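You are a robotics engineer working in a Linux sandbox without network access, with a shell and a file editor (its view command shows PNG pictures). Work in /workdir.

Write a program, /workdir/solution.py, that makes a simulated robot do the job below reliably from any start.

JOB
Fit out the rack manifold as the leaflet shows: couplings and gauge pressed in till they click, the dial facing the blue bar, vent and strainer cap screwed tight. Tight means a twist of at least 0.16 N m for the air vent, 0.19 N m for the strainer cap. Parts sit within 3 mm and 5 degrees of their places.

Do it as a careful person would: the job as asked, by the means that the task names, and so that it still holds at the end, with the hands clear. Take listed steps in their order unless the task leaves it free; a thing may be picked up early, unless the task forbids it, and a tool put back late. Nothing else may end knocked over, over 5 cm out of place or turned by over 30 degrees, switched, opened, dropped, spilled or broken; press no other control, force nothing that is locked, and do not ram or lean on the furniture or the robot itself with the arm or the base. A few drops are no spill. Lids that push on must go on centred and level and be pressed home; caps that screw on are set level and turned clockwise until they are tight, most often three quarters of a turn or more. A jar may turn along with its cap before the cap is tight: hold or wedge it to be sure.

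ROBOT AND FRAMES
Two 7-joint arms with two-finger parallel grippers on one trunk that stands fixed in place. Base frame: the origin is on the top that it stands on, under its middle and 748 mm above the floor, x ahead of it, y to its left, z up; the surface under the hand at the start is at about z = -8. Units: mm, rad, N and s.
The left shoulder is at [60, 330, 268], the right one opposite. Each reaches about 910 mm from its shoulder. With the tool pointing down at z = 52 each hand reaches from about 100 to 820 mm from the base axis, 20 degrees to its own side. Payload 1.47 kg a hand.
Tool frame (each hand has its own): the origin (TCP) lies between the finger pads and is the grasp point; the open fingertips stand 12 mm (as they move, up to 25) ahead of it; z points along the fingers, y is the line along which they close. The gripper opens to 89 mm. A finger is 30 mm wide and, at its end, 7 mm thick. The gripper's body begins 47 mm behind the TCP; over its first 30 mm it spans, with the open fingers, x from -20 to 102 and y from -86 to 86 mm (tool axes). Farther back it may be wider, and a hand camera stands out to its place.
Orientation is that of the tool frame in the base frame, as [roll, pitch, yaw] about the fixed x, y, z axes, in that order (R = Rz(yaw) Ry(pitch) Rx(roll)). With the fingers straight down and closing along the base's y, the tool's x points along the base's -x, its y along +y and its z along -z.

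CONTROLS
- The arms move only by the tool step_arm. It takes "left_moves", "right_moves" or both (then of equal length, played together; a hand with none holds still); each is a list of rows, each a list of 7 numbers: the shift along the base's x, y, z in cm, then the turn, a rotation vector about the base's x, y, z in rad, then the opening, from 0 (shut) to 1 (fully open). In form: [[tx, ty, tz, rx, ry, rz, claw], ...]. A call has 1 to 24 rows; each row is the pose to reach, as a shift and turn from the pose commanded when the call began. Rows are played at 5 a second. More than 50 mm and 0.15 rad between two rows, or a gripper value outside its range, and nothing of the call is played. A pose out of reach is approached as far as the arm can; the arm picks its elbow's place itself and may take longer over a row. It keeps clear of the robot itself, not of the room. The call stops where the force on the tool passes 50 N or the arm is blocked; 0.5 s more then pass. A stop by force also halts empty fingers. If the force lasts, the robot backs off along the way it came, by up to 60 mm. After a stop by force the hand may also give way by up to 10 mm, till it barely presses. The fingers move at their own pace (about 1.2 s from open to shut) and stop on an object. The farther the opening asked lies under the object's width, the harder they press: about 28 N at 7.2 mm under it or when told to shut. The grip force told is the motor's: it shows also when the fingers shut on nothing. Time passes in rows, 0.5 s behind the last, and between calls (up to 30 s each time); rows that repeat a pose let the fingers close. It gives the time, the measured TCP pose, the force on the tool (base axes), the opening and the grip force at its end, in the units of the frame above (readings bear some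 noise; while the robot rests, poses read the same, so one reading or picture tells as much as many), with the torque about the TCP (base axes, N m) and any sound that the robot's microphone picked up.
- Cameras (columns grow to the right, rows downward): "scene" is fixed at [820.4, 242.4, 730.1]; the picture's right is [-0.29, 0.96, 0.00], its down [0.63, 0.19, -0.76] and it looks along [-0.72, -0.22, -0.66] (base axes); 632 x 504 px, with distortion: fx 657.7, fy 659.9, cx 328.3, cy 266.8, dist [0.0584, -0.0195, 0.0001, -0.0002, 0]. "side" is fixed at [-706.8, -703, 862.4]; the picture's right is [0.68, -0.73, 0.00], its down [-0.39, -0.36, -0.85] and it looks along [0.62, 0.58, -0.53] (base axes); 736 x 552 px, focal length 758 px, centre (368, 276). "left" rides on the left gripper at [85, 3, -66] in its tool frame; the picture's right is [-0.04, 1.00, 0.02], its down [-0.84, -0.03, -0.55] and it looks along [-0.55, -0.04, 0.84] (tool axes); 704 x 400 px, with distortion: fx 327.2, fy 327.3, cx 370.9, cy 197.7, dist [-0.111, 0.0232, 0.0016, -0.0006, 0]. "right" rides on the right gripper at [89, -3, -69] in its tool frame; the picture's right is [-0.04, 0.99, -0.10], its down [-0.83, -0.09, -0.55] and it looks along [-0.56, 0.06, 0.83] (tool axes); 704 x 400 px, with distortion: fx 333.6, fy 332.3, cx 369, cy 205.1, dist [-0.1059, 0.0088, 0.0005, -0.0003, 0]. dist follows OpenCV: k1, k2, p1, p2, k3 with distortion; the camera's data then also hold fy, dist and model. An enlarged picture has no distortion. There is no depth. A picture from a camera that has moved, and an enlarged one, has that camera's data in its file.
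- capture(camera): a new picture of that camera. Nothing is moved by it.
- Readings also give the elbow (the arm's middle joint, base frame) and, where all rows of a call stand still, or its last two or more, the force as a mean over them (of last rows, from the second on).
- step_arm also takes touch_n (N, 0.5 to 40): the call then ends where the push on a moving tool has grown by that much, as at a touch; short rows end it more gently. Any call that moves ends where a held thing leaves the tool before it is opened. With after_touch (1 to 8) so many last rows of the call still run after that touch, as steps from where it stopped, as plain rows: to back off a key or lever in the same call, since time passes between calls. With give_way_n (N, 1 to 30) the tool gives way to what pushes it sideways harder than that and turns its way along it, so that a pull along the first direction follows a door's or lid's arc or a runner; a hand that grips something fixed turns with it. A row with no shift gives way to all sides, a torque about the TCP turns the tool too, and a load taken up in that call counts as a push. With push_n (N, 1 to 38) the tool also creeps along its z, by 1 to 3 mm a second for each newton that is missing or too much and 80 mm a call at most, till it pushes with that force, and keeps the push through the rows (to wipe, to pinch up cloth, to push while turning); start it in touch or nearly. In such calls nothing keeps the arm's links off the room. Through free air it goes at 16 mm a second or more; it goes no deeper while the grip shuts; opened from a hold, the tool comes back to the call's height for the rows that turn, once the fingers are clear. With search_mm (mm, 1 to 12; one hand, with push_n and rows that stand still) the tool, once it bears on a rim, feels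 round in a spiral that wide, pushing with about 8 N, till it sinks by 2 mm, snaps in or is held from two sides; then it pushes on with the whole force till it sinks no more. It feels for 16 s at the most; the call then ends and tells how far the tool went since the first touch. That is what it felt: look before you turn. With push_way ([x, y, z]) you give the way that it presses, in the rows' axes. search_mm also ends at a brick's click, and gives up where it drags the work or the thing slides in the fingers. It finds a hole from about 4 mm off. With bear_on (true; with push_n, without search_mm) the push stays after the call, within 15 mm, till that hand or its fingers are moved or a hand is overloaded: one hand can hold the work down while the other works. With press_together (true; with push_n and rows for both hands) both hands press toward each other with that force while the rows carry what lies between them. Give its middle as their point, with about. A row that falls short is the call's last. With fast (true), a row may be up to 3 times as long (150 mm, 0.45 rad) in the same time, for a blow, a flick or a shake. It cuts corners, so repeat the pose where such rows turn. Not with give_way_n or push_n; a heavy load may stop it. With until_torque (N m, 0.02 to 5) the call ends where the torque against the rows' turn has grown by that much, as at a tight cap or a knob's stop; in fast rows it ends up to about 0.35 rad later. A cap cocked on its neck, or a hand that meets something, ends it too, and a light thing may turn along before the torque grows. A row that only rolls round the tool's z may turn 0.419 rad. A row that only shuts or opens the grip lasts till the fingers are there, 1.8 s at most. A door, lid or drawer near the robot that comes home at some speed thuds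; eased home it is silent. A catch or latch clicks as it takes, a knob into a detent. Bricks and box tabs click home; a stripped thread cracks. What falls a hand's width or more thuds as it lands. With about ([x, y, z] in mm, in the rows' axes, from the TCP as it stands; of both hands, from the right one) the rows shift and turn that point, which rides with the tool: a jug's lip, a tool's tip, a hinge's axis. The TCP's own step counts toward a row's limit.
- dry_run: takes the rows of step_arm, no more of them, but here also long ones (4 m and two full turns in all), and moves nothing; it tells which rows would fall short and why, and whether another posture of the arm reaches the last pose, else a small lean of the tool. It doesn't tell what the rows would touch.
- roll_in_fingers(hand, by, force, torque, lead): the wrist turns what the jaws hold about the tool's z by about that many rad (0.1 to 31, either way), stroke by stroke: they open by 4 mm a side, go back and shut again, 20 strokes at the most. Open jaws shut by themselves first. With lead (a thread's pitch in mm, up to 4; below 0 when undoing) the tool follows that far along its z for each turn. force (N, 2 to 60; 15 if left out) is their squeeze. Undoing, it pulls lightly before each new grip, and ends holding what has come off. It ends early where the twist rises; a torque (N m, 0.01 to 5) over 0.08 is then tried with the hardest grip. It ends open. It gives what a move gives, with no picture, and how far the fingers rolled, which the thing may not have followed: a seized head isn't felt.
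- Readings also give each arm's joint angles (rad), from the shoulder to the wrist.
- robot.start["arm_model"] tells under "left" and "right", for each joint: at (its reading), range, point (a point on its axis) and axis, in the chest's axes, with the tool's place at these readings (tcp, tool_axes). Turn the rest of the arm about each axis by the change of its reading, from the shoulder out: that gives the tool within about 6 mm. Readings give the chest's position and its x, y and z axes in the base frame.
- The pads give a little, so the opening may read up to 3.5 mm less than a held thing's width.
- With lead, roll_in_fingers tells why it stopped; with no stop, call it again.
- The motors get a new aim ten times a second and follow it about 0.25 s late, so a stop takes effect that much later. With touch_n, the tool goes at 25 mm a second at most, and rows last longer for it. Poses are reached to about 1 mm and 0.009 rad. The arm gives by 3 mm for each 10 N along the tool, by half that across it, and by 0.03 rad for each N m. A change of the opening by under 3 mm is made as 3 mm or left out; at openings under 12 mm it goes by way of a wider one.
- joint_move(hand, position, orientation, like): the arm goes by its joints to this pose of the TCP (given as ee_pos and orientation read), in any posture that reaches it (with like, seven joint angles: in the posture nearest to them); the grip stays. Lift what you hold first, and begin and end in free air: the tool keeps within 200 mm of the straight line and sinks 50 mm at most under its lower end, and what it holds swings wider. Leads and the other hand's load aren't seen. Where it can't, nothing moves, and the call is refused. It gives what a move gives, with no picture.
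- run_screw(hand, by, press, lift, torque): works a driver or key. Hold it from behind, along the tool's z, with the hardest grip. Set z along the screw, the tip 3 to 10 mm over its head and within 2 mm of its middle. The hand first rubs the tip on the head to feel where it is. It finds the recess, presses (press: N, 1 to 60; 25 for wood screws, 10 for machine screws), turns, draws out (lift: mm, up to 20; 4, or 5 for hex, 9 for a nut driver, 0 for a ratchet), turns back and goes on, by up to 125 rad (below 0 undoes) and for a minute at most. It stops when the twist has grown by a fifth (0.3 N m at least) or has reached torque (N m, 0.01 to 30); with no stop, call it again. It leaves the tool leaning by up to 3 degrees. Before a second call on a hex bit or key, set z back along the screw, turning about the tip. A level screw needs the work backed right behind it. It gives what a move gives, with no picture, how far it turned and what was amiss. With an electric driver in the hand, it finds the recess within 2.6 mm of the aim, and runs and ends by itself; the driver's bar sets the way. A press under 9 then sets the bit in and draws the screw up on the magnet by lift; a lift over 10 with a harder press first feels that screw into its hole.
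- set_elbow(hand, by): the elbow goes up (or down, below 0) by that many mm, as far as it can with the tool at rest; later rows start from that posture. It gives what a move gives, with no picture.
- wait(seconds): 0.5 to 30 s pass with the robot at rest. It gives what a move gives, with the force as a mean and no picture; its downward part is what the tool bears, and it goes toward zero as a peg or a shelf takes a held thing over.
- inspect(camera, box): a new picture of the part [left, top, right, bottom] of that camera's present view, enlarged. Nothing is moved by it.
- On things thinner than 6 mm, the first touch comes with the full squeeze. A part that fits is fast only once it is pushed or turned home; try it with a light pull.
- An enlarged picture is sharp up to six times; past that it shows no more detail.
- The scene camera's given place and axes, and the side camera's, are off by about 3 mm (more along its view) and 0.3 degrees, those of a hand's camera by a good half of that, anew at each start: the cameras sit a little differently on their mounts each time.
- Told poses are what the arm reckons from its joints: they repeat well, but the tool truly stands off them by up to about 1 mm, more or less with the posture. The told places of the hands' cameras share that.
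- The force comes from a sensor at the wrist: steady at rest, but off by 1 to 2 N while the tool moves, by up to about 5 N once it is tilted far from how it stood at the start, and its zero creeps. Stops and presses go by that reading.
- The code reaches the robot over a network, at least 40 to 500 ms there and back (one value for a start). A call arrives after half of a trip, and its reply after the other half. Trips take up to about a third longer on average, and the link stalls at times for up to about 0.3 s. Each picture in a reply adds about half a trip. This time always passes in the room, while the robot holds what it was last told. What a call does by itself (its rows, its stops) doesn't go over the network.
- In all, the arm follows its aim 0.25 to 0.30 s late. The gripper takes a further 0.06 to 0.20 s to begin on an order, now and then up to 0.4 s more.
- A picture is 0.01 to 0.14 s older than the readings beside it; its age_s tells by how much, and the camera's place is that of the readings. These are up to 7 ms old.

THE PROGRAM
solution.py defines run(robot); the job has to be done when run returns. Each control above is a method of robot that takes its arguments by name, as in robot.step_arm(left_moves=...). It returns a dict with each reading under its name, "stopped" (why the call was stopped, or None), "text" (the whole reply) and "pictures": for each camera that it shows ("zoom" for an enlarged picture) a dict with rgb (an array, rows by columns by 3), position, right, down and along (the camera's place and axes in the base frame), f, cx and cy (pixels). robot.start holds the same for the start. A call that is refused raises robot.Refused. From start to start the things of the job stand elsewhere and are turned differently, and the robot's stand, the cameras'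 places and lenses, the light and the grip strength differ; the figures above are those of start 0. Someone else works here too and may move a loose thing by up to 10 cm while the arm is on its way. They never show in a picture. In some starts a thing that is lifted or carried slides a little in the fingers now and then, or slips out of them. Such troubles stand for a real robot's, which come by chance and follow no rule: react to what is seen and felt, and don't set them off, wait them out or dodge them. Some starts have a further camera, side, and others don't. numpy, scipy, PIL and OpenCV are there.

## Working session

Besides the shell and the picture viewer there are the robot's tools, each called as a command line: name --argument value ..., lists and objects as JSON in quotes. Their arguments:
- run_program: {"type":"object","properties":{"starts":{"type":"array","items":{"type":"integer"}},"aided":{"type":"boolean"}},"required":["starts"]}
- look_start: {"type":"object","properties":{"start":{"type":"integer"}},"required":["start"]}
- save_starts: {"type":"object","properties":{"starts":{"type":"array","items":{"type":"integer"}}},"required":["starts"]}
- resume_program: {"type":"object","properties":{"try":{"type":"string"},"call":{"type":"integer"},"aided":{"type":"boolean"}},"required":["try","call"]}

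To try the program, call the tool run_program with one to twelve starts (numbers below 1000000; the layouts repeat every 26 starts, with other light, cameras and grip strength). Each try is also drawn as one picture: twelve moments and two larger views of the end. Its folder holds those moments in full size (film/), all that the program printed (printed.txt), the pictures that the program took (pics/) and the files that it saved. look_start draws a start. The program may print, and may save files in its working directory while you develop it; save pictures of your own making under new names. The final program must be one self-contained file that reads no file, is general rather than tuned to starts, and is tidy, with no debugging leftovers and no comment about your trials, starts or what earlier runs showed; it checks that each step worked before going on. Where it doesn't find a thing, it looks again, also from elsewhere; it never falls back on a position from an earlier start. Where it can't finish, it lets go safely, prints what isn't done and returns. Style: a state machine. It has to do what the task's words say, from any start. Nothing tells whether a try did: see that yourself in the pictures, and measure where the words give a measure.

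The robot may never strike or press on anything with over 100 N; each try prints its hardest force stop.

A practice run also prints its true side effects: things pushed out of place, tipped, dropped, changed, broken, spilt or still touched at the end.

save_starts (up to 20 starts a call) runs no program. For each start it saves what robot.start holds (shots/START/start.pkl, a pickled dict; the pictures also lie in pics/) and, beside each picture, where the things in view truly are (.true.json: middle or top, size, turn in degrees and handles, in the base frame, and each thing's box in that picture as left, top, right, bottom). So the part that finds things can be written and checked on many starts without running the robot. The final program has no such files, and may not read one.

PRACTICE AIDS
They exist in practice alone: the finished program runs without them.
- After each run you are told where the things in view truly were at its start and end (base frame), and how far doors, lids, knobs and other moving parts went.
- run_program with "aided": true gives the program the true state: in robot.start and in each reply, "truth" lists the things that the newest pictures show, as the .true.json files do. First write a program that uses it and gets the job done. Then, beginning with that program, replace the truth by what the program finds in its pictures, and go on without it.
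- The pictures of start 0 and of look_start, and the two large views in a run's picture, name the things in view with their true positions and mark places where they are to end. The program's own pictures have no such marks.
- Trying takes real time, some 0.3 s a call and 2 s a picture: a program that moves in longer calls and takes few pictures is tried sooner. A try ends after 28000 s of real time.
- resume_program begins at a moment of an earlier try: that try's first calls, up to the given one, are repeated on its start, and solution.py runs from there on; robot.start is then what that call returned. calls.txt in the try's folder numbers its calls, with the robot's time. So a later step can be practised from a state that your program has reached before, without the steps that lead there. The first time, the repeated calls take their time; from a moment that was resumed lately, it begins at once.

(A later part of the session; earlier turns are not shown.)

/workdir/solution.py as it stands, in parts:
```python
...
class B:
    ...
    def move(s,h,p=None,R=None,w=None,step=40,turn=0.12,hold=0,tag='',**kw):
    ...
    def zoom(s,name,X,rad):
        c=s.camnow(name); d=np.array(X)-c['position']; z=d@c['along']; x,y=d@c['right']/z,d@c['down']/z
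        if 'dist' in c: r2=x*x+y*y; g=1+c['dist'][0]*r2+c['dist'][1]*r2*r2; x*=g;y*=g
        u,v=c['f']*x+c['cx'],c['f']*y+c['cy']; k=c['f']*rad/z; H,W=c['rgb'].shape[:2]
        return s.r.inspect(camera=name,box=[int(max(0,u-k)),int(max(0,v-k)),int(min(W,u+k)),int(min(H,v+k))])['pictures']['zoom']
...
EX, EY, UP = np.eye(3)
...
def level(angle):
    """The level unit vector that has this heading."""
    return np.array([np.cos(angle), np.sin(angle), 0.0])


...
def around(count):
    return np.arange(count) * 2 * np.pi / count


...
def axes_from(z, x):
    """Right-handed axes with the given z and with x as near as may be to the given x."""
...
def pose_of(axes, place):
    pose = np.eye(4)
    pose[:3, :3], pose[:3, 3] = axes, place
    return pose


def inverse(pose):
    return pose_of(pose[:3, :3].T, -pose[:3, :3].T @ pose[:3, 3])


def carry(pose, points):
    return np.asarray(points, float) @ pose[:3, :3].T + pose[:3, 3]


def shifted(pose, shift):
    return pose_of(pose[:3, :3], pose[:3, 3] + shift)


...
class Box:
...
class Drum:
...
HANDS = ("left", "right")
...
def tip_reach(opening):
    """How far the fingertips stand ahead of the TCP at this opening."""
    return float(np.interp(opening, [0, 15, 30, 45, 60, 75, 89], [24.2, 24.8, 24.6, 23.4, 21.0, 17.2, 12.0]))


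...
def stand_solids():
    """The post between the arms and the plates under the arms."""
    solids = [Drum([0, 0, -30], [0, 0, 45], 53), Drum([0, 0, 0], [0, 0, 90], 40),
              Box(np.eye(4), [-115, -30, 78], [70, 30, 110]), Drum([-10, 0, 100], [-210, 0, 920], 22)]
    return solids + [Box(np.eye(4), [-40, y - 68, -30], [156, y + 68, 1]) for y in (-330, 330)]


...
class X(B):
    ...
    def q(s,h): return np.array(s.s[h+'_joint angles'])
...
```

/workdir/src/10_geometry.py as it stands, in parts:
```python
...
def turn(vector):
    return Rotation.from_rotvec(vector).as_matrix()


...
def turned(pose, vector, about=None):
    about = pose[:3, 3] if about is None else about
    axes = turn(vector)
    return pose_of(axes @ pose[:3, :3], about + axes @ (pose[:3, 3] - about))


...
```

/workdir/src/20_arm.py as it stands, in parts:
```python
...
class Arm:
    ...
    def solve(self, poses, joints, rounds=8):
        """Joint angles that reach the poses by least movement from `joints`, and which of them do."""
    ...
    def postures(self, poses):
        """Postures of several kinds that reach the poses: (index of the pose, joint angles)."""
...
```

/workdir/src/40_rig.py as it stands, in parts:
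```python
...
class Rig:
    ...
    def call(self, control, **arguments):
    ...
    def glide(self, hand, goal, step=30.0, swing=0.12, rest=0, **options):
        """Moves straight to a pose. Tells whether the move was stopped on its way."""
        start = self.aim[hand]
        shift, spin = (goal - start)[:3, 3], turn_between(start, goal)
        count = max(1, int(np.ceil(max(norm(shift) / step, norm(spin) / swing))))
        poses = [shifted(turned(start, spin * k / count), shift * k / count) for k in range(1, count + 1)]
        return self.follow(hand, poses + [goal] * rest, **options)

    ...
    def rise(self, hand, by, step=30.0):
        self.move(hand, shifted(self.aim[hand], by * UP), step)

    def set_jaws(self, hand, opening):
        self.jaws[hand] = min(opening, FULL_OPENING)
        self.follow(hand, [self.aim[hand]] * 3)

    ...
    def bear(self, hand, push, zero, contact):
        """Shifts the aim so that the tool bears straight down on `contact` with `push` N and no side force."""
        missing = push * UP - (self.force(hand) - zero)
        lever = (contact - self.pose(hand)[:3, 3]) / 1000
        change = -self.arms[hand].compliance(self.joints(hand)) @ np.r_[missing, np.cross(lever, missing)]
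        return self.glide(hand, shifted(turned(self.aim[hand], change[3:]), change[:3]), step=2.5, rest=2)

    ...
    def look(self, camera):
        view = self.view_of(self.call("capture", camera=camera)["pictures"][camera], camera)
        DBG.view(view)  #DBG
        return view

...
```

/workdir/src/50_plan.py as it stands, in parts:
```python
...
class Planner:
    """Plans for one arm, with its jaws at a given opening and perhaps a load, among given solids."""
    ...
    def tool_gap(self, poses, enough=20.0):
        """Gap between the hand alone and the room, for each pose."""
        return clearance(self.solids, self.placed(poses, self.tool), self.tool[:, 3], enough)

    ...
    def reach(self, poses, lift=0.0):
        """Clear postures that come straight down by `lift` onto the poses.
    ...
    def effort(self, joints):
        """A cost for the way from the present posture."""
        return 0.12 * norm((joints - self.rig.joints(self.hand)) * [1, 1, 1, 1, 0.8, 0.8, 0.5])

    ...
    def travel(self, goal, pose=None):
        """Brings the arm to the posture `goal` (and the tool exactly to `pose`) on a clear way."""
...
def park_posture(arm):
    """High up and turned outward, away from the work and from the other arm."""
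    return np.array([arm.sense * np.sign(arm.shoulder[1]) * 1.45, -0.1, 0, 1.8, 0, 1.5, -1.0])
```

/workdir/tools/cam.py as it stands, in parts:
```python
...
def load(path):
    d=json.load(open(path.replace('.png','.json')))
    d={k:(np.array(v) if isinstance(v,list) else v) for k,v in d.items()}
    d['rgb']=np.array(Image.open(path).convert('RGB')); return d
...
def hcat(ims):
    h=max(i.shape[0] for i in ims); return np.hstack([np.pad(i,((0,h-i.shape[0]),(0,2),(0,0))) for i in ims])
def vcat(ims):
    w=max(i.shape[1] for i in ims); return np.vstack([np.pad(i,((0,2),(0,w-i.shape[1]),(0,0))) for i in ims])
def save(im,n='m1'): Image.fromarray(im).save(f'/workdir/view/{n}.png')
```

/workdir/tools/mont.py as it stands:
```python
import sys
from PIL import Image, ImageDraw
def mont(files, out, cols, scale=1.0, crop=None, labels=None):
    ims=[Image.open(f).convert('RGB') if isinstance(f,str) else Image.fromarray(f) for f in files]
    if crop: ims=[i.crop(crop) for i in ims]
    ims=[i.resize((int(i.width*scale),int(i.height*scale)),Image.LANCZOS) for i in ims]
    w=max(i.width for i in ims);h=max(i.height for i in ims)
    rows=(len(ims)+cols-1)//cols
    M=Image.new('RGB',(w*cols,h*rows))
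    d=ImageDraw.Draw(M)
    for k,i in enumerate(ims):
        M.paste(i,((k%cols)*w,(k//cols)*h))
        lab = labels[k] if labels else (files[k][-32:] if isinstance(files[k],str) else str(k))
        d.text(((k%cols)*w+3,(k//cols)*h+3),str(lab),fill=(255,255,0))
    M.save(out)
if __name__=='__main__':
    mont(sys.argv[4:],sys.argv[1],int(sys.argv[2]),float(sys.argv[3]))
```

```bash
cd /workdir && rm -f view/* && cat exp/base.py exp/mk.sh exp/e5.py exp/e6.py && python3 tools/mont.py view/m1.png 2 1.0 start0/pics/000_scene.png start0/pics/000_side.png start0/pics/000_left.png start0/pics/000_right.png
```

```text
import numpy as np, cv2, pickle
from scipy.spatial.transform import Rotation as Rot
def unit(v):
    v=np.asarray(v,float); return v/np.linalg.norm(v)
def frame(z,x):
    z=unit(z); x=np.asarray(x,float); x=unit(x-z*(x@z)); return np.stack([x,np.cross(z,x),z],1)
def fk(m,q):
    R=np.eye(3); t=np.zeros(3)
    for a,p,q0,qi in zip(m['axis'],m['point'],m['at'],q):
        Ri=Rot.from_rotvec(unit(a)*(qi-q0)).as_matrix(); p=np.array(p)
        t=t+R@(p-Ri@p); R=R@Ri
    return R@np.array(m['tcp'])+t, R@np.array(m['tool_axes']).T
class B:
    def __init__(s,robot):
        s.r=robot; s.s=dict(robot.start); s.cmd={h:s.pose(h) for h in('left','right')}
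        s.claw={h:min(1,s.s[h+'_width']/88.7) for h in('left','right')}; s.log=[]
        s.cam={}
        for h in s.cmd:
            if h in robot.start['pictures']:
                c=robot.start['pictures'][h]; p,R=s.pose(h)
                s.cam[h]=(R.T@(c['position']-p), R.T@np.stack([c['right'],c['down'],c['along']],1))
    def pose(s,h): return np.array(s.s[h+'_ee_pos']),Rot.from_euler('xyz',s.s[h+'_orientation']).as_matrix()
    def note(s,h,r,tag=''):
        s.s.update(r)
        known=('stopped','text','time','truth','pictures','chest')
        ex={k:v for k,v in r.items() if not k.startswith(known+('left_','right_')) and 'joints allow' not in k}
        print(tag,h,r.get('time'),r[h+'_ee_pos'],'F',r[h+'_force'],'T',r[h+'_ft_torque'],'w',r[h+'_width'],r[h+'_gripper_force'],(r['stopped'] or '')[:150],ex or '') if tag not in('','jm') or r['stopped'] or ex else None
        s.log.append((h,r[h+'_joint angles'],r[h+'_ee_pos'],r[h+'_orientation']))
    def move(s,h,p=None,R=None,w=None,step=40,turn=0.12,hold=0,tag='',**kw):
        p0,R0=s.cmd[h]; p=p0 if p is None else np.array(p,float); R=R0 if R is None else R
        if w is not None: s.claw[h]=float(np.clip(w/88.7,0,1))
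        rv=Rot.from_matrix(R@R0.T).as_rotvec(); n=max(1,int(np.ceil(max(np.linalg.norm(p-p0)/step,np.linalg.norm(rv)/turn))))
        fr=[(i+1)/n for i in range(n)]+[1]*hold; f0=0
        while fr:
            ch,fr=fr[:24],fr[24:]
            rows=[[*map(float,(p-p0)*(f-f0)/10),*map(float,rv*(f-f0)),s.claw[h]] for f in ch]; f0=ch[-1]
            r=s.r.step_arm(**{h+'_moves':rows},**kw); s.note(h,r,tag)
            if r['stopped']: s.cmd[h]=s.pose(h); return r
        s.cmd[h]=(p,R) if not kw.get('push_n') else s.pose(h); return r
    def jm(s,h,p,R,like=None):
        kw={} if like is None else dict(like=list(map(float,like)))
        r=s.r.joint_move(hand=h,position=list(map(float,p)),orientation=list(map(float,Rot.from_matrix(R).as_euler('xyz'))),**kw); s.note(h,r,'jm'); s.cmd[h]=(np.array(p,float),R); return r
    def view_pose(s,h,eye,target,down):
        al=unit(np.array(target,float)-eye); d=np.array(down,float); d=unit(d-al*(d@al)); C=np.stack([np.cross(d,al),d,al],1)
        c,Rc=s.cam[h]; R=C@Rc.T; R=Rot.from_matrix(R).as_matrix(); return np.array(eye)-R@c,R
    def camnow(s,name):
        c=dict(s.r.start['pictures'][name])
        if name in s.cam:
            p,R=s.pose(name); o,Rc=s.cam[name]; C=R@Rc
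            c.update(position=p+R@o,right=C[:,0],down=C[:,1],along=C[:,2])
        return c
    def zoom(s,name,X,rad):
        c=s.camnow(name); d=np.array(X)-c['position']; z=d@c['along']; x,y=d@c['right']/z,d@c['down']/z
        if 'dist' in c: r2=x*x+y*y; g=1+c['dist'][0]*r2+c['dist'][1]*r2*r2; x*=g;y*=g
        u,v=c['f']*x+c['cx'],c['f']*y+c['cy']; k=c['f']*rad/z; H,W=c['rgb'].shape[:2]
        return s.r.inspect(camera=name,box=[int(max(0,u-k)),int(max(0,v-k)),int(min(W,u+k)),int(min(H,v+k))])['pictures']['zoom']
cd /workdir; cat exp/base.py src/00_head.py src/10_geometry.py src/20_arm.py exp/base2.py $1 > solution.py
def run(robot):
    b=X(robot,-8); h='left'; P=np.array([254.2,-82,55]); D=down(P+[0,0,48+24.2],180)
    b.lin(h,shifted(D,[0,0,4]),w=0,hold=3,tag='above'); w0=wr(b,h)
    b.lin(h,shifted(D,[0,0,-14]),step=1.5,touch_n=3,tag='touch')
    press(b,h,(5,10,15,20,25,30,35,40,40,20,0),w0,P)
    b.lin(h,shifted(D,[0,0,30]),tag='up'); b.zoom('scene',P+[0,0,20],45); tr(b,'coupling',P)
    G=down(P+[0,0,22+24.7],180)
    b.lin(h,b.T(h),w=36,hold=3); b.lin(h,G,step=10); b.lin(h,G,w=10,hold=3,tag='grip'); w0=wr(b,h); press(b,h,(-4,-8,0),w0,P); tr(b,'coupling',P)
    b.lin(h,turned(b.T(h),[0,0,.3]),turn=.05,hold=2,tag='turn'); tr(b,'coupling',P)
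def run(robot):
    b=X(robot,-8); rec=[]; rng=np.random.default_rng(1)
    b.go('right',down([300,-600,380],180))
    for h,p,az,tilt,w in (('left',[230,130,330],180,[0,0,0],45),('left',[230,130,330],90,[0,0,0],45),('left',[230,130,330],0,[0,.5,0],45),('left',[200,-130,300],90,[-.5,0,0],45),('left',[200,-130,300],180,[-.3,0,0],88),('right',[230,-130,330],140,[0,.5,0],35),('right',[300,-380,300],0,[0,.4,0],35),('right',[300,-380,300],90,[0,.2,0],35),('right',[300,-380,300],180,[0,0,0],88)):
        if h=='right' and p[1]==-130: b.go('left',down([300,500,380],180))
        D=turned(down(p,az),np.array(tilt,float))
        try: b.go(h,D); b.lin(h,D,w=w,hold=4)
        except Exception as e: print(e); continue
        sy=330 if p[1]>0 else -330
        for k in range(22):
            tgt=np.array([60,sy,0.]) if k%2 or abs(p[1])>300 else np.zeros(3)
            tgt=tgt+np.r_[rng.normal(0,35,2),rng.uniform(-90,90)]
            d=tgt-D[:3,3]; rows=[[*map(float,d*(i+1)/240),0,0,0,w/88.7] for i in range(24)]
            r=robot.dry_run(**{h+'_moves':rows}); rec.append((h,D,d,w,b.q(h),b.q(other(h)),r['text']))
    pickle.dump(rec,open('rec.pkl','wb')); print(rec[0][-1][:600]); print(rec[1][-1][:600])
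```

View /workdir/view/m1.png

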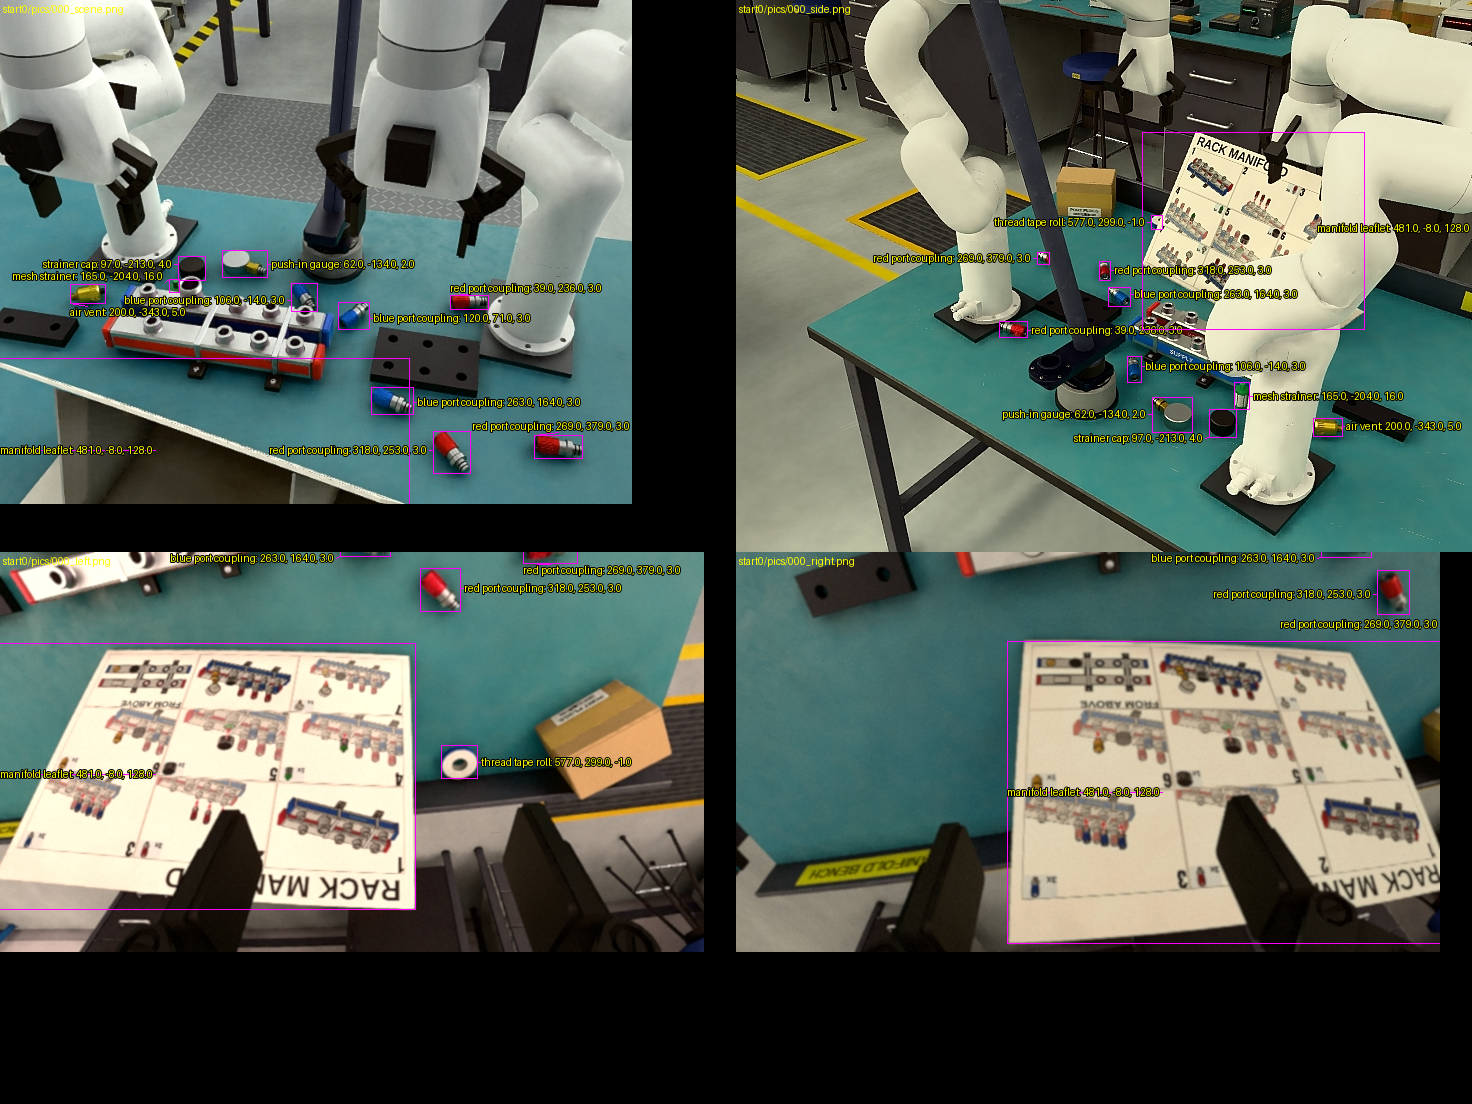

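```bash
cd /workdir && cat > tools/build.py <<'EOF'
"""python3 tools/build.py [--final] [--upto NN] [--out file] [extra files]"""
import sys,glob,re,os
a=sys.argv[1:]; final='--final' in a; upto=99; out='/workdir/solution.py'
if final: a.remove('--final')
if '--upto' in a: i=a.index('--upto'); upto=int(a[i+1]); del a[i:i+2]
if '--out' in a: i=a.index('--out'); out=a[i+1]; del a[i:i+2]
txt=''
for f in sorted(glob.glob('/workdir/src/*.py')):
    if int(os.path.basename(f)[:2])>upto or (final and 'dbg' in f): continue
    txt+=open(f).read().rstrip('\n')+'\n\n\n'
for f in a: txt+=open(f).read()+'\n\n'
if final: txt=''.join(l for l in txt.splitlines(True) if not l.rstrip().endswith('#DBG'))
open(out,'w').write(txt.rstrip('\n')+'\n')
compile(txt,out,'exec')
EOF
cat > exp/b3.py <<'EOF'
Z0=-8.
M=pose_of(axes_from(UP,level(np.radians(-84.5))),[224,-85.3,Z0])
def port(u,v,h=62.5): return carry(M,np.array([u,v,h])*1.007)
def world(rig,extra=()):
    L=pose_of(axes_from(UP,level(np.radians(-95))),[481,-8,Z0])
    s=stand_solids(rig.arms.values())+[Box(np.eye(4),[-2000,-2000,-500],[2000,2000,Z0]),Box(M,[-140,-51,0],[177,51,48]),Box(M,[-358,-75,0],[-212,35,17]),Box(M,[240,6,0],[365,54,17])]
    s+=[Box(L,[-220,-102+k*20,0],[220,102,(k+1)*35]) for k in range(8)]
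    s+=[Drum(port(u,v,40),port(u,v),13.5) for u,v in [(u,v) for u in (0,-50,-100) for v in (30,-30)]+[(137,-30),(105,30)]]+[Drum(port(69.5,-30,40),port(69.5,-30,86),18)]
    return s+list(extra)
def down(p,az): return pose_of(axes_from(-UP,level(az)),p)
def goto(rig,h,poses,w,lift=70,extra=(),load=None,key=None):
    P=Planner(rig,h,world(rig,extra),w,load); i,q,c=P.reach(poses,lift)
    c=c+P.effort(q)+(key(i,q) if key else 0); k=np.argmin(c); DBG.log('goto',len(i),i[k],q[k],c[k])
    Planner(rig,h,world(rig,extra),None,load).travel(q[k],shifted(poses[i[k]],lift*UP)); return poses[i[k]]
def tr(rig,name,P=None):
    r=rig.call('capture',camera='side') if P is None else rig.zoom('scene',P,60)
    for t in DBG.truth:
        if name in t['name']: DBG.log('TRUTH',{k:v for k,v in t.items() if k not in('box','size')})
def lying_grasp(c,yaw,L,s_grip,th,w,clear=1.5):
    a=level(np.radians(yaw)); tip=np.array(c,float)+a*L/2; th=np.radians(th)
    R=axes_from(a*np.sin(th)-UP*np.cos(th),a*np.cos(th)+UP*np.sin(th))
    corner=tip-a*s_grip; corner[2]=Z0+clear
    T=pose_of(R,corner-R@[-16,0,tip_reach(w)])
    return T,inverse(T)@pose_of(axes_from(-a,-UP),tip)
def press(rig,h,fs,zero,at):
    for f in fs: rig.bear(h,f,zero,at)
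EOF
cat > exp/e7.py <<'EOF'
def run(robot):
    rig=Rig(robot); h='left'
    Planner(rig,'right',world(rig)).travel(park_posture(rig.arms['right']))
    # strainer
    W=port(69.5,-30,86)
    rig.set_jaws(h,30)
    G=goto(rig,h,[down([165,-204,Z0+38.5+24.6],a) for a in around(12)],30,100)
    rig.move(h,G,10); rig.look(h); rig.set_jaws(h,0); rig.look(h); rig.rise(h,130); tr(rig,'mesh')
    D=goto(rig,h,[down(W+[0,0,38.5+24.6+6],a) for a in around(12)],10,30)
    rig.move(h,D,10,rest=2); rig.look(h); tr(rig,'mesh',W)
    rig.glide(h,shifted(D,[0,0,-52]),step=2.2,touch_n=3); rig.look(h); tr(rig,'mesh',W)
    rig.set_jaws(h,13); tr(rig,'mesh',W); rig.rise(h,70); tr(rig,'mesh',W); rig.look(h)
    # cap
    rig.set_jaws(h,62)
    G=goto(rig,h,[down([97,-213,Z0+6+23.6],a) for a in around(12)],62,120)
    rig.move(h,G,10); rig.set_jaws(h,30); rig.look(h); rig.rise(h,150); tr(rig,'cap')
    D=goto(rig,h,[down(W+[0,0,6+23.6+12],a) for a in around(12)],42,30,key=lambda i,q:np.abs(q[:,6]))
    rig.move(h,D,10,rest=2); rig.look(h); tr(rig,'cap',W)
    rig.glide(h,shifted(D,[0,0,-34]),step=1.5,touch_n=3); rig.look(h); tr(rig,'cap',W)
    DBG.log(rig.arms[h].low,rig.arms[h].high)
EOF
python3 tools/build.py exp/b3.py exp/e7.py
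```

```text
(no output)
```

run_program --starts '[0]' --aided true

```text
start 0: the program crashed; ended at 8 s after 3 calls; force stops 0; side effects: none; picture: runs/012_start0/film.png
truly, at the start (base frame, mm): mesh strainer middle [165.0, -204.0, 16.0], turned 114.0 degrees; blue port coupling middle [120.0, 71.0, 3.0], turned 153.0 degrees; blue port coupling middle [263.0, 164.0, 3.0], turned 79.0 degrees; blue port coupling middle [106.0, -14.0, 3.0], turned 46.0 degrees; red port coupling middle [318.0, 253.0, 3.0], turned 46.0 degrees; red port coupling middle [269.0, 379.0, 3.0], turned 96.0 degrees; red port coupling middle [39.0, 236.0, 3.0], turned 109.0 degrees; strainer cap middle [97.0, -213.0, 4.0], turned -113.0 degrees; air vent middle [200.0, -343.0, 5.0], turned -55.0 degrees; push-in gauge middle [62.0, -134.0, 2.0], turned -7.0 degrees; manifold leaflet middle [481.0, -8.0, 128.0], turned -95.0 degrees; thread tape roll middle [577.0, 299.0, -1.0], turned -106.0 degrees
truly, at the end (base frame, mm): mesh strainer middle [165.0, -204.0, 16.0], turned 114.0 degrees; blue port coupling middle [120.0, 71.0, 3.0], turned 153.0 degrees; blue port coupling middle [263.0, 164.0, 3.0], turned 79.0 degrees; blue port coupling middle [106.0, -14.0, 3.0], turned 46.0 degrees; red port coupling middle [318.0, 253.0, 3.0], turned 46.0 degrees; red port coupling middle [269.0, 379.0, 3.0], turned 96.0 degrees; red port coupling middle [39.0, 236.0, 3.0], turned 109.0 degrees; strainer cap middle [97.0, -213.0, 4.0], turned -113.0 degrees; air vent middle [200.0, -343.0, 5.0], turned -55.0 degrees; push-in gauge middle [62.0, -134.0, 2.0], turned -7.0 degrees; manifold leaflet middle [481.0, -8.0, 128.0], turned -95.0 degrees; thread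 tape roll middle [577.0, 299.0, -1.0], turned -106.0 degrees
Traceback (most recent call last):
  File "solution.py", line 752, in run
    G=goto(rig,h,[down([165,-204,Z0+38.5+24.6],a) for a in around(12)],30,100)
  File "solution.py", line 730, in goto
    c=c+P.effort(q)+(key(i,q) if key else 0); k=np.argmin(c); DBG.log('goto',len(i),i[k],q[k],c[k])
                                                ~~~~~~~~~^^^
ValueError: attempt to get argmin of an empty sequence
```

```bash
cd /workdir && cat runs/012_start0/log.txt; cat > tools/off.py <<'EOF'
import pickle,subprocess,sys,numpy as np
def lib(*extra,upto=99):
    import os
    out='/tmp/lib_%d.py'%os.getpid()
    subprocess.check_call(['python3','/workdir/tools/build.py','--out',out,'--upto',str(upto),*extra])
    g={'__name__':'lib'}; exec(compile(open(out).read(),out,'exec'),g); g['DBG'].off='print'; g.pop('__name__'); return g
class Fake:
    class Refused(Exception): pass
    def __init__(s,i): s.start=pickle.load(open(f'/workdir/shots/{i}/start.pkl','rb'))
EOF
cat > /tmp/t.py <<'EOF'
import sys; sys.path.insert(0,'/workdir/tools')
from off import *
globals().update(lib('exp/b3.py'))
rig=Rig(Fake(0))
for h in HANDS:
  P=Planner(rig,h,world(rig),30,other_parked=True)
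  poses=np.array([down([165,-204,Z0+38.5+24.6],a) for a in around(12)])
  print(P.tool_gap(poses)); i,q=P.arm.postures(poses); print(i,P.gap(q)); print(q[:5]); print(P.reach(poses,100)[0])
EOF
python3 /tmp/t.py
```

```text
[1 2s cpu1 real1]   . joint r  [407.2, -503.6, 345.0] F [0.3, -0.1, -0.5] T [0.01, 0.05, 0.0] w 88.7 0.0 q [-0.2  -0.3  -0.21  2.   -0.09  1.45 -1.71]  
[2 6s cpu1 real3]   . joint r  [113.3, -759.8, 346.6] F [0.6, 0.2, -0.1] T [-0.03, 0.09, 0.0] w 88.7 0.2 q [-1.43 -0.1  -0.01  1.81 -0.    1.5  -1.  ]  
[3 8s cpu1 real4]   . step_ l  [350.2, 175.6, 365.9] F [0.0, -0.1, -0.1] T [0.02, -0.01, 0.0] w 30.1 0.0 q [ 0.9  -0.52 -0.29  2.11 -0.14  1.54 -2.5 ]  
[ 1.12 -3.57 -6.56 -3.56 -6.15 -5.35  1.12 -3.57 -6.56 -3.56 -6.15 -5.35]
[ 0  0  0  0  0  0  0  0  0  1  1  1  1  1  1  1  1  1  2  2  2  2  2  2  2  3  3  3  3  3  4  4  4  4  4  4  5  5  5  5  5  5  5  5  6  6  6  6  6  6  6  6  6  7  7  7  7  7  7  7  7  7  8  8  8  8
  8  8  8  8  9  9  9  9  9  9  9  9  9 10 10 10 10 10 10 10 10 10 11 11 11 11 11 11 11 11] [-16.98 -16.99 -17.02 -16.98 -17.07 -17.06 -16.98 -17.07 -29.76 -16.96 -17.04 -17.05 -16.97 -17.04 -89.67 -16.96 -17.05 -21.94 -16.95 -16.95 -16.86 -16.97 -16.96 -17.04 -22.12 -17.02 -17.06 -16.97
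 -17.03 -22.15 -16.98 -17.01 -17.   -17.08 -17.06 -17.07 -17.01 -16.72 -17.1  -17.02 -17.08 -17.05 -17.01 -29.15 -17.03 -17.05 -17.08 -17.04 -17.13 -17.12 -17.03 -17.12 -29.81 -17.05 -17.13 -17.14
 -17.06 -17.13 -89.76 -17.05 -17.15 -22.   -25.33 -25.29 -25.33 -25.38 -25.37 -25.32 -25.37 -25.37 -17.05 -17.11 -17.11 -17.07 -17.14 -17.03 -17.06 -17.12 -22.17 -17.03 -17.05 -17.1  -17.05 -17.12
 -17.11 -17.04 -17.12 -24.81 -17.48 -17.17 -17.58 -17.57 -17.56 -17.54 -17.56 -29.11]
[[ 1.38  0.48  0.    1.93 -0.    0.73  1.38]
 [ 1.04  0.51  0.36  1.92 -0.26  0.75  1.55]
 [ 1.69  0.5  -0.34  1.92  0.24  0.75  1.21]
 [ 0.88  0.55  0.54  1.92 -0.39  0.78  1.64]
 [ 0.51  0.79  1.01  1.88 -0.82  0.96  1.9 ]]
[]
[ 1.12 -3.57 -6.56 -3.56 -6.15 -5.35  1.12 -3.57 -6.56 -3.56 -6.15 -5.35]
[ 5 11] [-5.35 -5.35]
[[ 2.15 -0.39 -1.    2.85  2.54 -0.59  2.23]
 [ 2.14 -0.39 -1.    2.85  2.54 -0.59 -0.92]]
[]
```

```bash
cd /workdir && cat >> exp/b3.py <<'EOF'
def lean(p,az,t,w):
    """lowest pad edge level at p; pad centre over p"""
    R=turn(np.cross(level(az),UP)*t)@axes_from(-UP,level(az))
    return pose_of(R,np.array(p,float)+UP*(16*abs(np.sin(t))+5*np.cos(t))-R[:,2]*(tip_reach(w)-5))
EOF
cat > exp/e7.py <<'EOF'
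def run(robot):
    rig=Rig(robot); h='left'
    Planner(rig,'right',world(rig)).travel(park_posture(rig.arms['right'])*[.6,1,1,1,1,1,1])
    # strainer
    W=port(69.5,-30,86)
    rig.set_jaws(h,24)
    G=goto(rig,h,[lean([165,-204,Z0+38.5-4*abs(t)],a,t,24) for a in around(24) for t in(-.3,.3)],24,100)
    rig.move(h,G,10); rig.look(h); rig.set_jaws(h,0); rig.look(h); rig.rise(h,130); tr(rig,'mesh')
    D=goto(rig,h,[turned(shifted(G,W-[165,-204,Z0-6]),UP*a,W) for a in around(12)],10,30)
    rig.move(h,D,10,rest=2); rig.look(h); tr(rig,'mesh',W)
    rig.glide(h,shifted(D,[0,0,-52]),step=2.2,touch_n=3); rig.look(h); tr(rig,'mesh',W)
    rig.set_jaws(h,13); tr(rig,'mesh',W); rig.rise(h,70); tr(rig,'mesh',W); rig.look(h)
    # cap
    rig.set_jaws(h,58)
    G=goto(rig,h,[lean([97,-213,Z0+4],a,t,50) for a in around(24) for t in(-.4,.4)],58,120)
    rig.move(h,G,10); rig.set_jaws(h,30); rig.look(h); rig.rise(h,150); tr(rig,'cap')
    D=goto(rig,h,[turned(shifted(G,W-[97,-213,Z0-12]),UP*a,W) for a in around(12)],42,30,key=lambda i,q:np.abs(q[:,6]))
    rig.move(h,D,10,rest=2); rig.look(h); tr(rig,'cap',W)
    rig.glide(h,shifted(D,[0,0,-34]),step=1.5,touch_n=3); rig.look(h); tr(rig,'cap',W)
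    DBG.log(rig.arms[h].low,rig.arms[h].high)
    rig.set_jaws(h,56); rig.rise(h,50); tr(rig,'cap',W)
EOF
python3 tools/build.py exp/b3.py exp/e7.py
cat > /tmp/t.py <<'EOF'
import sys; sys.path.insert(0,'/workdir/tools')
from off import *
globals().update(lib('exp/b3.py'))
rig=Rig(Fake(0))
for f in (1,.6,.3):
  rig.readings['right_joint angles']=park_posture(rig.arms['right'])*[f,1,1,1,1,1,1]
  for t in (0,.2,.3,.4,.6):
    print(f,t,len(Planner(rig,'left',world(rig),24).reach([lean([165,-204,Z0+38.5],a,t,24) for a in around(24) for t in(-t,t)],100)[0]),len(Planner(rig,'left',world(rig),58).reach([lean([97,-213,Z0+4],a,t,50) for a in around(24) for t in(-t,t)],120)[0]))
EOF
python3 /tmp/t.py
```

```text
Traceback (most recent call last):
  File "/tmp/t.py", line 8, in <module>
    print(f,t,len(Planner(rig,'left',world(rig),24).reach([lean([165,-204,Z0+38.5],a,t,24) for a in around(24) for t in(-t,t)],100)[0]),len(Planner(rig,'left',world(rig),58).reach([lean([97,-213,Z0+4],a,t,50) for a in around(24) for t in(-t,t)],120)[0]))
                                                                                                                         ^
UnboundLocalError: cannot access local variable 't' where it is not associated with a value
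```

```bash
cd /workdir && sed -i 's/for t in(-t,t)/for t in(-T,T)/g; s/for t in (0,.2/for T in (0,.2/; s/print(f,t,/print(f,T,/' /tmp/t.py && time python3 /tmp/t.py
```

```text
1 0 0 0
1 0.2 0 0
1 0.3 0 0
1 0.4 27 23
1 0.6 26 22
0.6 0 0 0
0.6 0.2 0 0
0.6 0.3 0 0
0.6 0.4 0 0
0.6 0.6 0 0
0.3 0 0 0
0.3 0.2 0 0
0.3 0.3 0 0
0.3 0.4 0 0
0.3 0.6 0 0
real	0m1.660s
user	0m1.600s
sys	0m0.112s
```

```bash
cd /workdir && sed -i 's/\*\[.6,1,1,1,1,1,1\]//; s/in(-.3,.3)/in(-.4,.4)/' exp/e7.py && python3 tools/build.py exp/b3.py exp/e7.py
```

```text
(no output)
```

run_program --starts '[0]' --aided true

```text
start 0: the program crashed; ended at 7 s after 3 calls; force stops 0; side effects: none; picture: runs/013_start0/film.png
truly, at the start (base frame, mm): mesh strainer middle [165.0, -204.0, 16.0], turned 114.0 degrees; blue port coupling middle [120.0, 71.0, 3.0], turned 153.0 degrees; blue port coupling middle [263.0, 164.0, 3.0], turned 79.0 degrees; blue port coupling middle [106.0, -14.0, 3.0], turned 46.0 degrees; red port coupling middle [318.0, 253.0, 3.0], turned 46.0 degrees; red port coupling middle [269.0, 379.0, 3.0], turned 96.0 degrees; red port coupling middle [39.0, 236.0, 3.0], turned 109.0 degrees; strainer cap middle [97.0, -213.0, 4.0], turned -113.0 degrees; air vent middle [200.0, -343.0, 5.0], turned -55.0 degrees; push-in gauge middle [62.0, -134.0, 2.0], turned -7.0 degrees; manifold leaflet middle [481.0, -8.0, 128.0], turned -95.0 degrees; thread tape roll middle [577.0, 299.0, -1.0], turned -106.0 degrees
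truly, at the end (base frame, mm): mesh strainer middle [165.0, -204.0, 16.0], turned 114.0 degrees; blue port coupling middle [120.0, 71.0, 3.0], turned 153.0 degrees; blue port coupling middle [263.0, 164.0, 3.0], turned 79.0 degrees; blue port coupling middle [106.0, -14.0, 3.0], turned 46.0 degrees; red port coupling middle [318.0, 253.0, 3.0], turned 46.0 degrees; red port coupling middle [269.0, 379.0, 3.0], turned 96.0 degrees; red port coupling middle [39.0, 236.0, 3.0], turned 109.0 degrees; strainer cap middle [97.0, -213.0, 4.0], turned -113.0 degrees; air vent middle [200.0, -343.0, 5.0], turned -55.0 degrees; push-in gauge middle [62.0, -134.0, 2.0], turned -7.0 degrees; manifold leaflet middle [481.0, -8.0, 128.0], turned -95.0 degrees; thread tape roll middle [577.0, 299.0, -1.0], turned -106.0 degrees
Traceback (most recent call last):
  File "solution.py", line 756, in run
    G=goto(rig,h,[lean([165,-204,Z0+38.5-4*abs(t)],a,t,24) for a in around(24) for t in(-.4,.4)],24,100)
  File "solution.py", line 730, in goto
    c=c+P.effort(q)+(key(i,q) if key else 0); k=np.argmin(c); DBG.log('goto',len(i),i[k],q[k],c[k])
                                                ~~~~~~~~~^^^
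ValueError: attempt to get argmin of an empty sequence
```

```bash
cd /workdir && cat >> tools/off.py <<'EOF'
class Mock(Fake):
    """kinematic stand-in: no contact, pictures are the start's"""
    def __init__(s,i,g):
        super().__init__(i); s.g=g; s.rig=g['Rig'](Fake(i)); s.r={k:v for k,v in s.start.items() if k!='pictures'}; s.r['stopped']=None
        s.cmd=dict(s.rig.aim)
    def put(s,h,q,T):
        s.r[h+'_joint angles']=q.tolist(); s.r[h+'_ee_pos']=T[:3,3].round(1).tolist(); s.r[h+'_orientation']=s.g['Rotation'].from_matrix(T[:3,:3]).as_euler('xyz').tolist(); s.cmd[h]=T
    def step_arm(s,**k):
        g=s.g
        for h in g['HANDS']:
            if h+'_moves' in k:
                T0=s.cmd[h]
                for row in k[h+'_moves']:
                    T=g['shifted'](g['turned'](T0,np.array(row[3:6])),np.array(row[:3])*10)
                    q,ok=s.rig.arms[h].solve(T[None],np.array([s.r[h+'_joint angles']])); s.put(h,q[0],T); s.r[h+'_width']=row[6]*88.7; s.r['time']+=.2
        return dict(s.r)
    def joint_move(s,hand,position,orientation,like):
        g=s.g; T=g['pose_of'](g['Rotation'].from_euler('xyz',orientation).as_matrix(),position)
        q,ok=s.rig.arms[hand].solve(T[None],np.array([like])); s.put(hand,q[0],T); s.r['time']+=2; return dict(s.r)
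    def capture(s,camera): return dict(s.r,pictures=s.start['pictures'])
    def inspect(s,camera,box): return dict(s.r,pictures={'zoom':s.start['pictures'][camera]})
    def wait(s,seconds): return dict(s.r)
EOF
sed -i 's/Z0+38.5-4\*abs(t)/Z0+38.5/' exp/e7.py && python3 tools/build.py exp/b3.py exp/e7.py
cat > tools/mock.py <<'EOF'
import sys; sys.path.insert(0,'/workdir/tools')
from off import *
g=lib(*sys.argv[1:]); g['run'](Mock(0,g))
EOF
python3 tools/mock.py exp/b3.py exp/e7.py | grep -v '^  \.'
```

```text
goto 27 25 [ 1.06  0.42  0.19  1.71  0.33  1.17 -2.06] 1.8656022247466195
goto 69 0 [ 0.99  0.3   0.15  1.8   0.34  1.23 -2.15] 0.03509289917157511
goto 23 18 [ 1.26  0.2   0.32  2.16 -0.64  0.6  -1.86] 0.37906438122304376
goto 57 6 [ 1.51  0.55 -0.38  1.53  0.33  1.49  0.26] 0.5196856551329404
[-3.05 -2.02 -3.05 -0.05 -3.05 -1.66 -3.05] [3.05 2.06 3.05 3.16 3.05 3.11 3.05]
```

run_program --starts '[0]' --aided true

```text
start 0: the program ran to its end; ended at 53 s after 41 calls; force stops 0; side effects: none; picture: runs/014_start0/film.png
truly, at the start (base frame, mm): mesh strainer middle [165.0, -204.0, 16.0], turned 114.0 degrees; blue port coupling middle [120.0, 71.0, 3.0], turned 153.0 degrees; blue port coupling middle [263.0, 164.0, 3.0], turned 79.0 degrees; blue port coupling middle [106.0, -14.0, 3.0], turned 46.0 degrees; red port coupling middle [318.0, 253.0, 3.0], turned 46.0 degrees; red port coupling middle [269.0, 379.0, 3.0], turned 96.0 degrees; red port coupling middle [39.0, 236.0, 3.0], turned 109.0 degrees; strainer cap middle [97.0, -213.0, 4.0], turned -113.0 degrees; air vent middle [200.0, -343.0, 5.0], turned -55.0 degrees; push-in gauge middle [62.0, -134.0, 2.0], turned -7.0 degrees; manifold leaflet middle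 [481.0, -8.0, 128.0], turned -95.0 degrees; thread tape roll middle [577.0, 299.0, -1.0], turned -106.0 degrees
truly, at the end (base frame, mm): blue port coupling middle [120.0, 71.0, 3.0], turned 153.0 degrees; blue port coupling middle [263.0, 164.0, 3.0], turned 79.0 degrees; blue port coupling middle [106.0, -14.0, 3.0], turned 46.0 degrees; red port coupling middle [318.0, 253.0, 3.0], turned 46.0 degrees; red port coupling middle [269.0, 379.0, 3.0], turned 96.0 degrees; red port coupling middle [39.0, 236.0, 3.0], turned 109.0 degrees; strainer cap middle [200.0, -157.0, 85.0], turned 67.0 degrees; air vent middle [200.0, -343.0, 5.0], turned -55.0 degrees; push-in gauge middle [62.0, -134.0, 2.0], turned -7.0 degrees; manifold leaflet middle [481.0, -8.0, 128.0], turned -95.0 degrees
```

```bash
cd /workdir && d=$(ls -d runs/* | tail -1); cut -c1-260 $d/log.txt | sed 's/ q \[[^]]*\]//'; ls $d/pics | grep png | tr '\n' ' '
```

```text
[1 2s cpu1 real1]   . joint r  [407.2, -503.6, 345.0] F [0.3, -0.1, -0.5] T [0.01, 0.05, 0.0] w 88.7 0.0  
[2 6s cpu1 real3]   . joint r  [113.3, -759.8, 346.6] F [0.6, 0.2, -0.1] T [-0.03, 0.09, 0.0] w 88.7 0.2  
[3 8s cpu1 real4]   . step_ l  [350.2, 175.6, 365.9] F [0.0, -0.2, 0.1] T [0.03, 0.0, 0.0] w 23.9 0.0  
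[3 8s cpu1 real4] goto 13 18 [ 1.04  0.15  0.4   2.19 -0.57  0.56 -2.04] 2.25
[4 10s cpu1 real5]   . joint l  [159.7, -198.4, 159.3] F [-1.0, -1.2, -0.9] T [0.14, -0.15, 0.1] w 23.9 0.0  
[5 13s cpu1 real7]   . step_ l  [158.9, -198.3, 59.3] F [-0.9, -1.0, -0.7] T [0.11, -0.14, 0.08] w 23.9 0.1  
[7 15s cpu1 real9]   . step_ l  [159.2, -198.2, 59.1] F [-0.8, -1.0, -0.6] T [0.11, -0.13, 0.08] w 9.3 27.7  
[9 17s cpu1 real11]   . step_ l  [159.4, -198.1, 189.4] F [-0.7, -0.8, -0.7] T [0.07, -0.11, 0.06] w 9.3 27.7  
[10 17s cpu1 real12] TRUTH {'name': 'mesh strainer', 'centre': [165.0, -204.0, 146.0], 'yaw': 114.0, 'tilt': 0, 'foot_top_z': [122.0, 171.0]}
[10 17s cpu1 real12] goto 57 0 [ 1.31 -0.03  0.03  2.33 -0.42  0.53 -2.25] 0.09
[11 18s cpu1 real13]   . joint l  [195.6, -152.2, 182.1] F [-1.0, -0.7, -1.1] T [0.06, -0.17, 0.07] w 9.3 27.6  
[11 18s cpu1 real13] posture off [-0.41 -0.    0.41  0.    0.03 -0.   -0.02] [ 1.31 -0.03  0.03  2.33 -0.42  0.53 -2.25]
[12 20s cpu1 real14]   . step_ l  [194.5, -152.2, 151.9] F [-1.1, -0.8, -0.8] T [0.08, -0.17, 0.09] w 9.3 27.5  
[14 20s cpu1 real16] TRUTH {'name': 'mesh strainer', 'centre': [200.0, -158.0, 109.0], 'yaw': 114.0, 'tilt': 0, 'foot_top_z': [85.0, 133.0]}
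[15 23s cpu1 real17]   . step_ l {'touch_n': 3} [195.5, -152.5, 142.0] F [-1.0, -1.2, -0.9] T [0.14, -0.15, 0.09] w 9.3 27.9 stopped in row 7 (left hand): the force on the tool changed by as much as was asked; the 
[17 23s cpu1 real19] TRUTH {'name': 'mesh strainer', 'centre': [200.0, -158.0, 99.0], 'yaw': 114.0, 'tilt': 1, 'foot_top_z': [74.0, 123.0]}
[18 25s cpu1 real20]   . step_ l  [195.3, -152.4, 141.9] F [-1.0, -1.2, -0.7] T [0.14, -0.15, 0.09] w 12.7 0.0  
[19 25s cpu1 real21] TRUTH {'name': 'mesh strainer', 'centre': [199.0, -157.0, 64.0], 'yaw': 113.0, 'tilt': 0, 'foot_top_z': [40.0, 88.0]}
[20 26s cpu1 real21]   . step_ l  [195.0, -151.9, 212.0] F [-1.0, -1.1, -0.5] T [0.13, -0.14, 0.08] w 12.7 0.0  
[21 26s cpu1 real22] TRUTH {'name': 'mesh strainer', 'centre': [199.0, -157.0, 64.0], 'yaw': 113.0, 'tilt': 0, 'foot_top_z': [40.0, 88.0]}
[23 29s cpu1 real23]   . step_ l  [195.1, -152.2, 211.9] F [-0.9, -1.1, -0.6] T [0.12, -0.14, 0.08] w 57.7 0.1  
[23 29s cpu1 real23] goto 23 18 [ 1.26  0.2   0.32  2.16 -0.64  0.6  -1.86] 0.33
[24 30s cpu1 real24]   . joint l  [91.4, -208.1, 143.3] F [-0.9, -1.1, -0.9] T [0.12, -0.14, 0.08] w 57.7 0.0  
[25 33s cpu1 real26]   . step_ l  [92.2, -208.2, 23.4] F [-0.9, -1.0, -0.7] T [0.11, -0.16, 0.09] w 57.7 0.1  
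[26 35s cpu1 real27]   . step_ l  [92.2, -207.9, 23.3] F [-1.1, -1.0, -0.6] T [0.1, -0.19, 0.09] w 41.5 28.7  
[28 37s cpu1 real30]   . step_ l  [91.7, -207.8, 173.2] F [-1.1, -1.1, -1.0] T [0.13, -0.17, 0.1] w 41.5 27.9  
[29 37s cpu1 real30] TRUTH {'name': 'strainer cap', 'centre': [97.0, -214.0, 154.0], 'yaw': -113.0, 'tilt': 0, 'foot_top_z': [142.0, 166.0]}
[29 37s cpu1 real31] goto 57 6 [ 1.51  0.55 -0.38  1.53  0.33  1.49  0.26] 0.52
[30 39s cpu1 real32]   . joint l  [275.9, -75.0, 329.0] F [-1.3, -1.5, -0.9] T [0.15, -0.21, 0.15] w 41.5 27.9  
[31 42s cpu1 real35]   . joint l  [252.7, -108.5, 233.6] F [-0.3, -0.3, 0.4] T [0.02, -0.03, -0.01] w 41.5 28.0  
[32 44s cpu1 real38]   . joint l  [205.2, -162.3, 151.3] F [0.4, 0.2, 0.8] T [-0.07, 0.01, 0.02] w 41.5 27.9  
[33 46s cpu1 real40]   . step_ l  [205.5, -162.3, 121.4] F [0.6, 0.2, 0.9] T [-0.07, 0.04, 0.03] w 41.5 28.1  
[35 46s cpu1 real41] TRUTH {'name': 'strainer cap', 'centre': [200.0, -157.0, 102.0], 'yaw': 67.0, 'tilt': 0, 'foot_top_z': [90.0, 114.0]}
[36 49s cpu1 real45]   . step_ l {'touch_n': 3} [205.8, -162.6, 104.8] F [0.6, 0.5, 1.4] T [-0.06, 0.05, 0.05] w 41.5 28.3 stopped in row 13 (left hand): the force on the tool changed by as much as was asked; the c
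[38 49s cpu1 real47] TRUTH {'name': 'strainer cap', 'centre': [200.0, -157.0, 85.0], 'yaw': 67.0, 'tilt': 0, 'foot_top_z': [73.0, 97.0]}
[38 49s cpu1 real47] [-3.05 -2.02 -3.05 -0.05 -3.05 -1.66 -3.05] [3.05 2.06 3.05 3.16 3.05 3.11 3.05]
[39 52s cpu1 real48]   . step_ l  [205.8, -162.6, 104.8] F [0.5, 0.2, 1.1] T [-0.08, 0.03, 0.05] w 55.5 0.0  
[40 53s cpu1 real48]   . step_ l  [205.2, -162.0, 154.4] F [0.5, 0.2, 1.1] T [-0.09, 0.04, 0.03] w 55.5 0.1  
[41 53s cpu1 real49] TRUTH {'name': 'strainer cap', 'centre': [200.0, -157.0, 85.0], 'yaw': 67.0, 'tilt': 0, 'foot_top_z': [73.0, 97.0]}
000_left.png 000_right.png 000_scene.png 000_side.png 008_left.png 010_left.png 012_side.png 016_left.png 017_zoom.png 019_left.png 020_zoom.png 023_zoom.png 025_zoom.png 026_left.png 032_left.png 035_side.png 041_left.png 042_zoom.png 045_left.png 046_zoom.png 049_zoom.png 
```

```bash
cd /workdir && rm -f view/*; d=runs/014_start0/pics; python3 - <<'EOF'
import sys; sys.path.insert(0,'/workdir/tools')
from cam import *
d='/workdir/runs/014_start0/pics/'
L=lambda n,h: (lambda im: cv2.resize(im,None,fx=h/im.shape[0],fy=h/im.shape[0],interpolation=cv2.INTER_AREA))(load(d+n+'.png')['rgb'])
save(vcat([hcat([L(n,300) for n in('017_zoom','020_zoom','025_zoom','049_zoom')]),hcat([L(n,340) for n in('016_left','045_left')])]))
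print(load(d+'017_zoom.png')['rgb'].shape)
EOF
cat > exp/e8.py <<'EOF'
def run(robot):
    rig=Rig(robot); h='left'
    W=np.array([199.5,-157.2,78.6])
    rig.set_jaws(h,56)
    G=goto(rig,h,[down([*W[:2],73+7+23.6],a) for a in around(24)],56,40,key=lambda i,q:np.abs(q[:,6]-2.6))
    rig.move(h,G,10,rest=2); rig.set_jaws(h,30); tr(rig,'cap',W)
    for k in range(9):
        if rig.glide(h,turned(rig.aim[h],-UP*.6),swing=.1,until_torque=.3,push_n=4): break
        tr(rig,'cap',W)
    tr(rig,'cap',W)
EOF
python3 tools/build.py exp/b3.py exp/e8.py
```

```text
(504, 632, 3)
```

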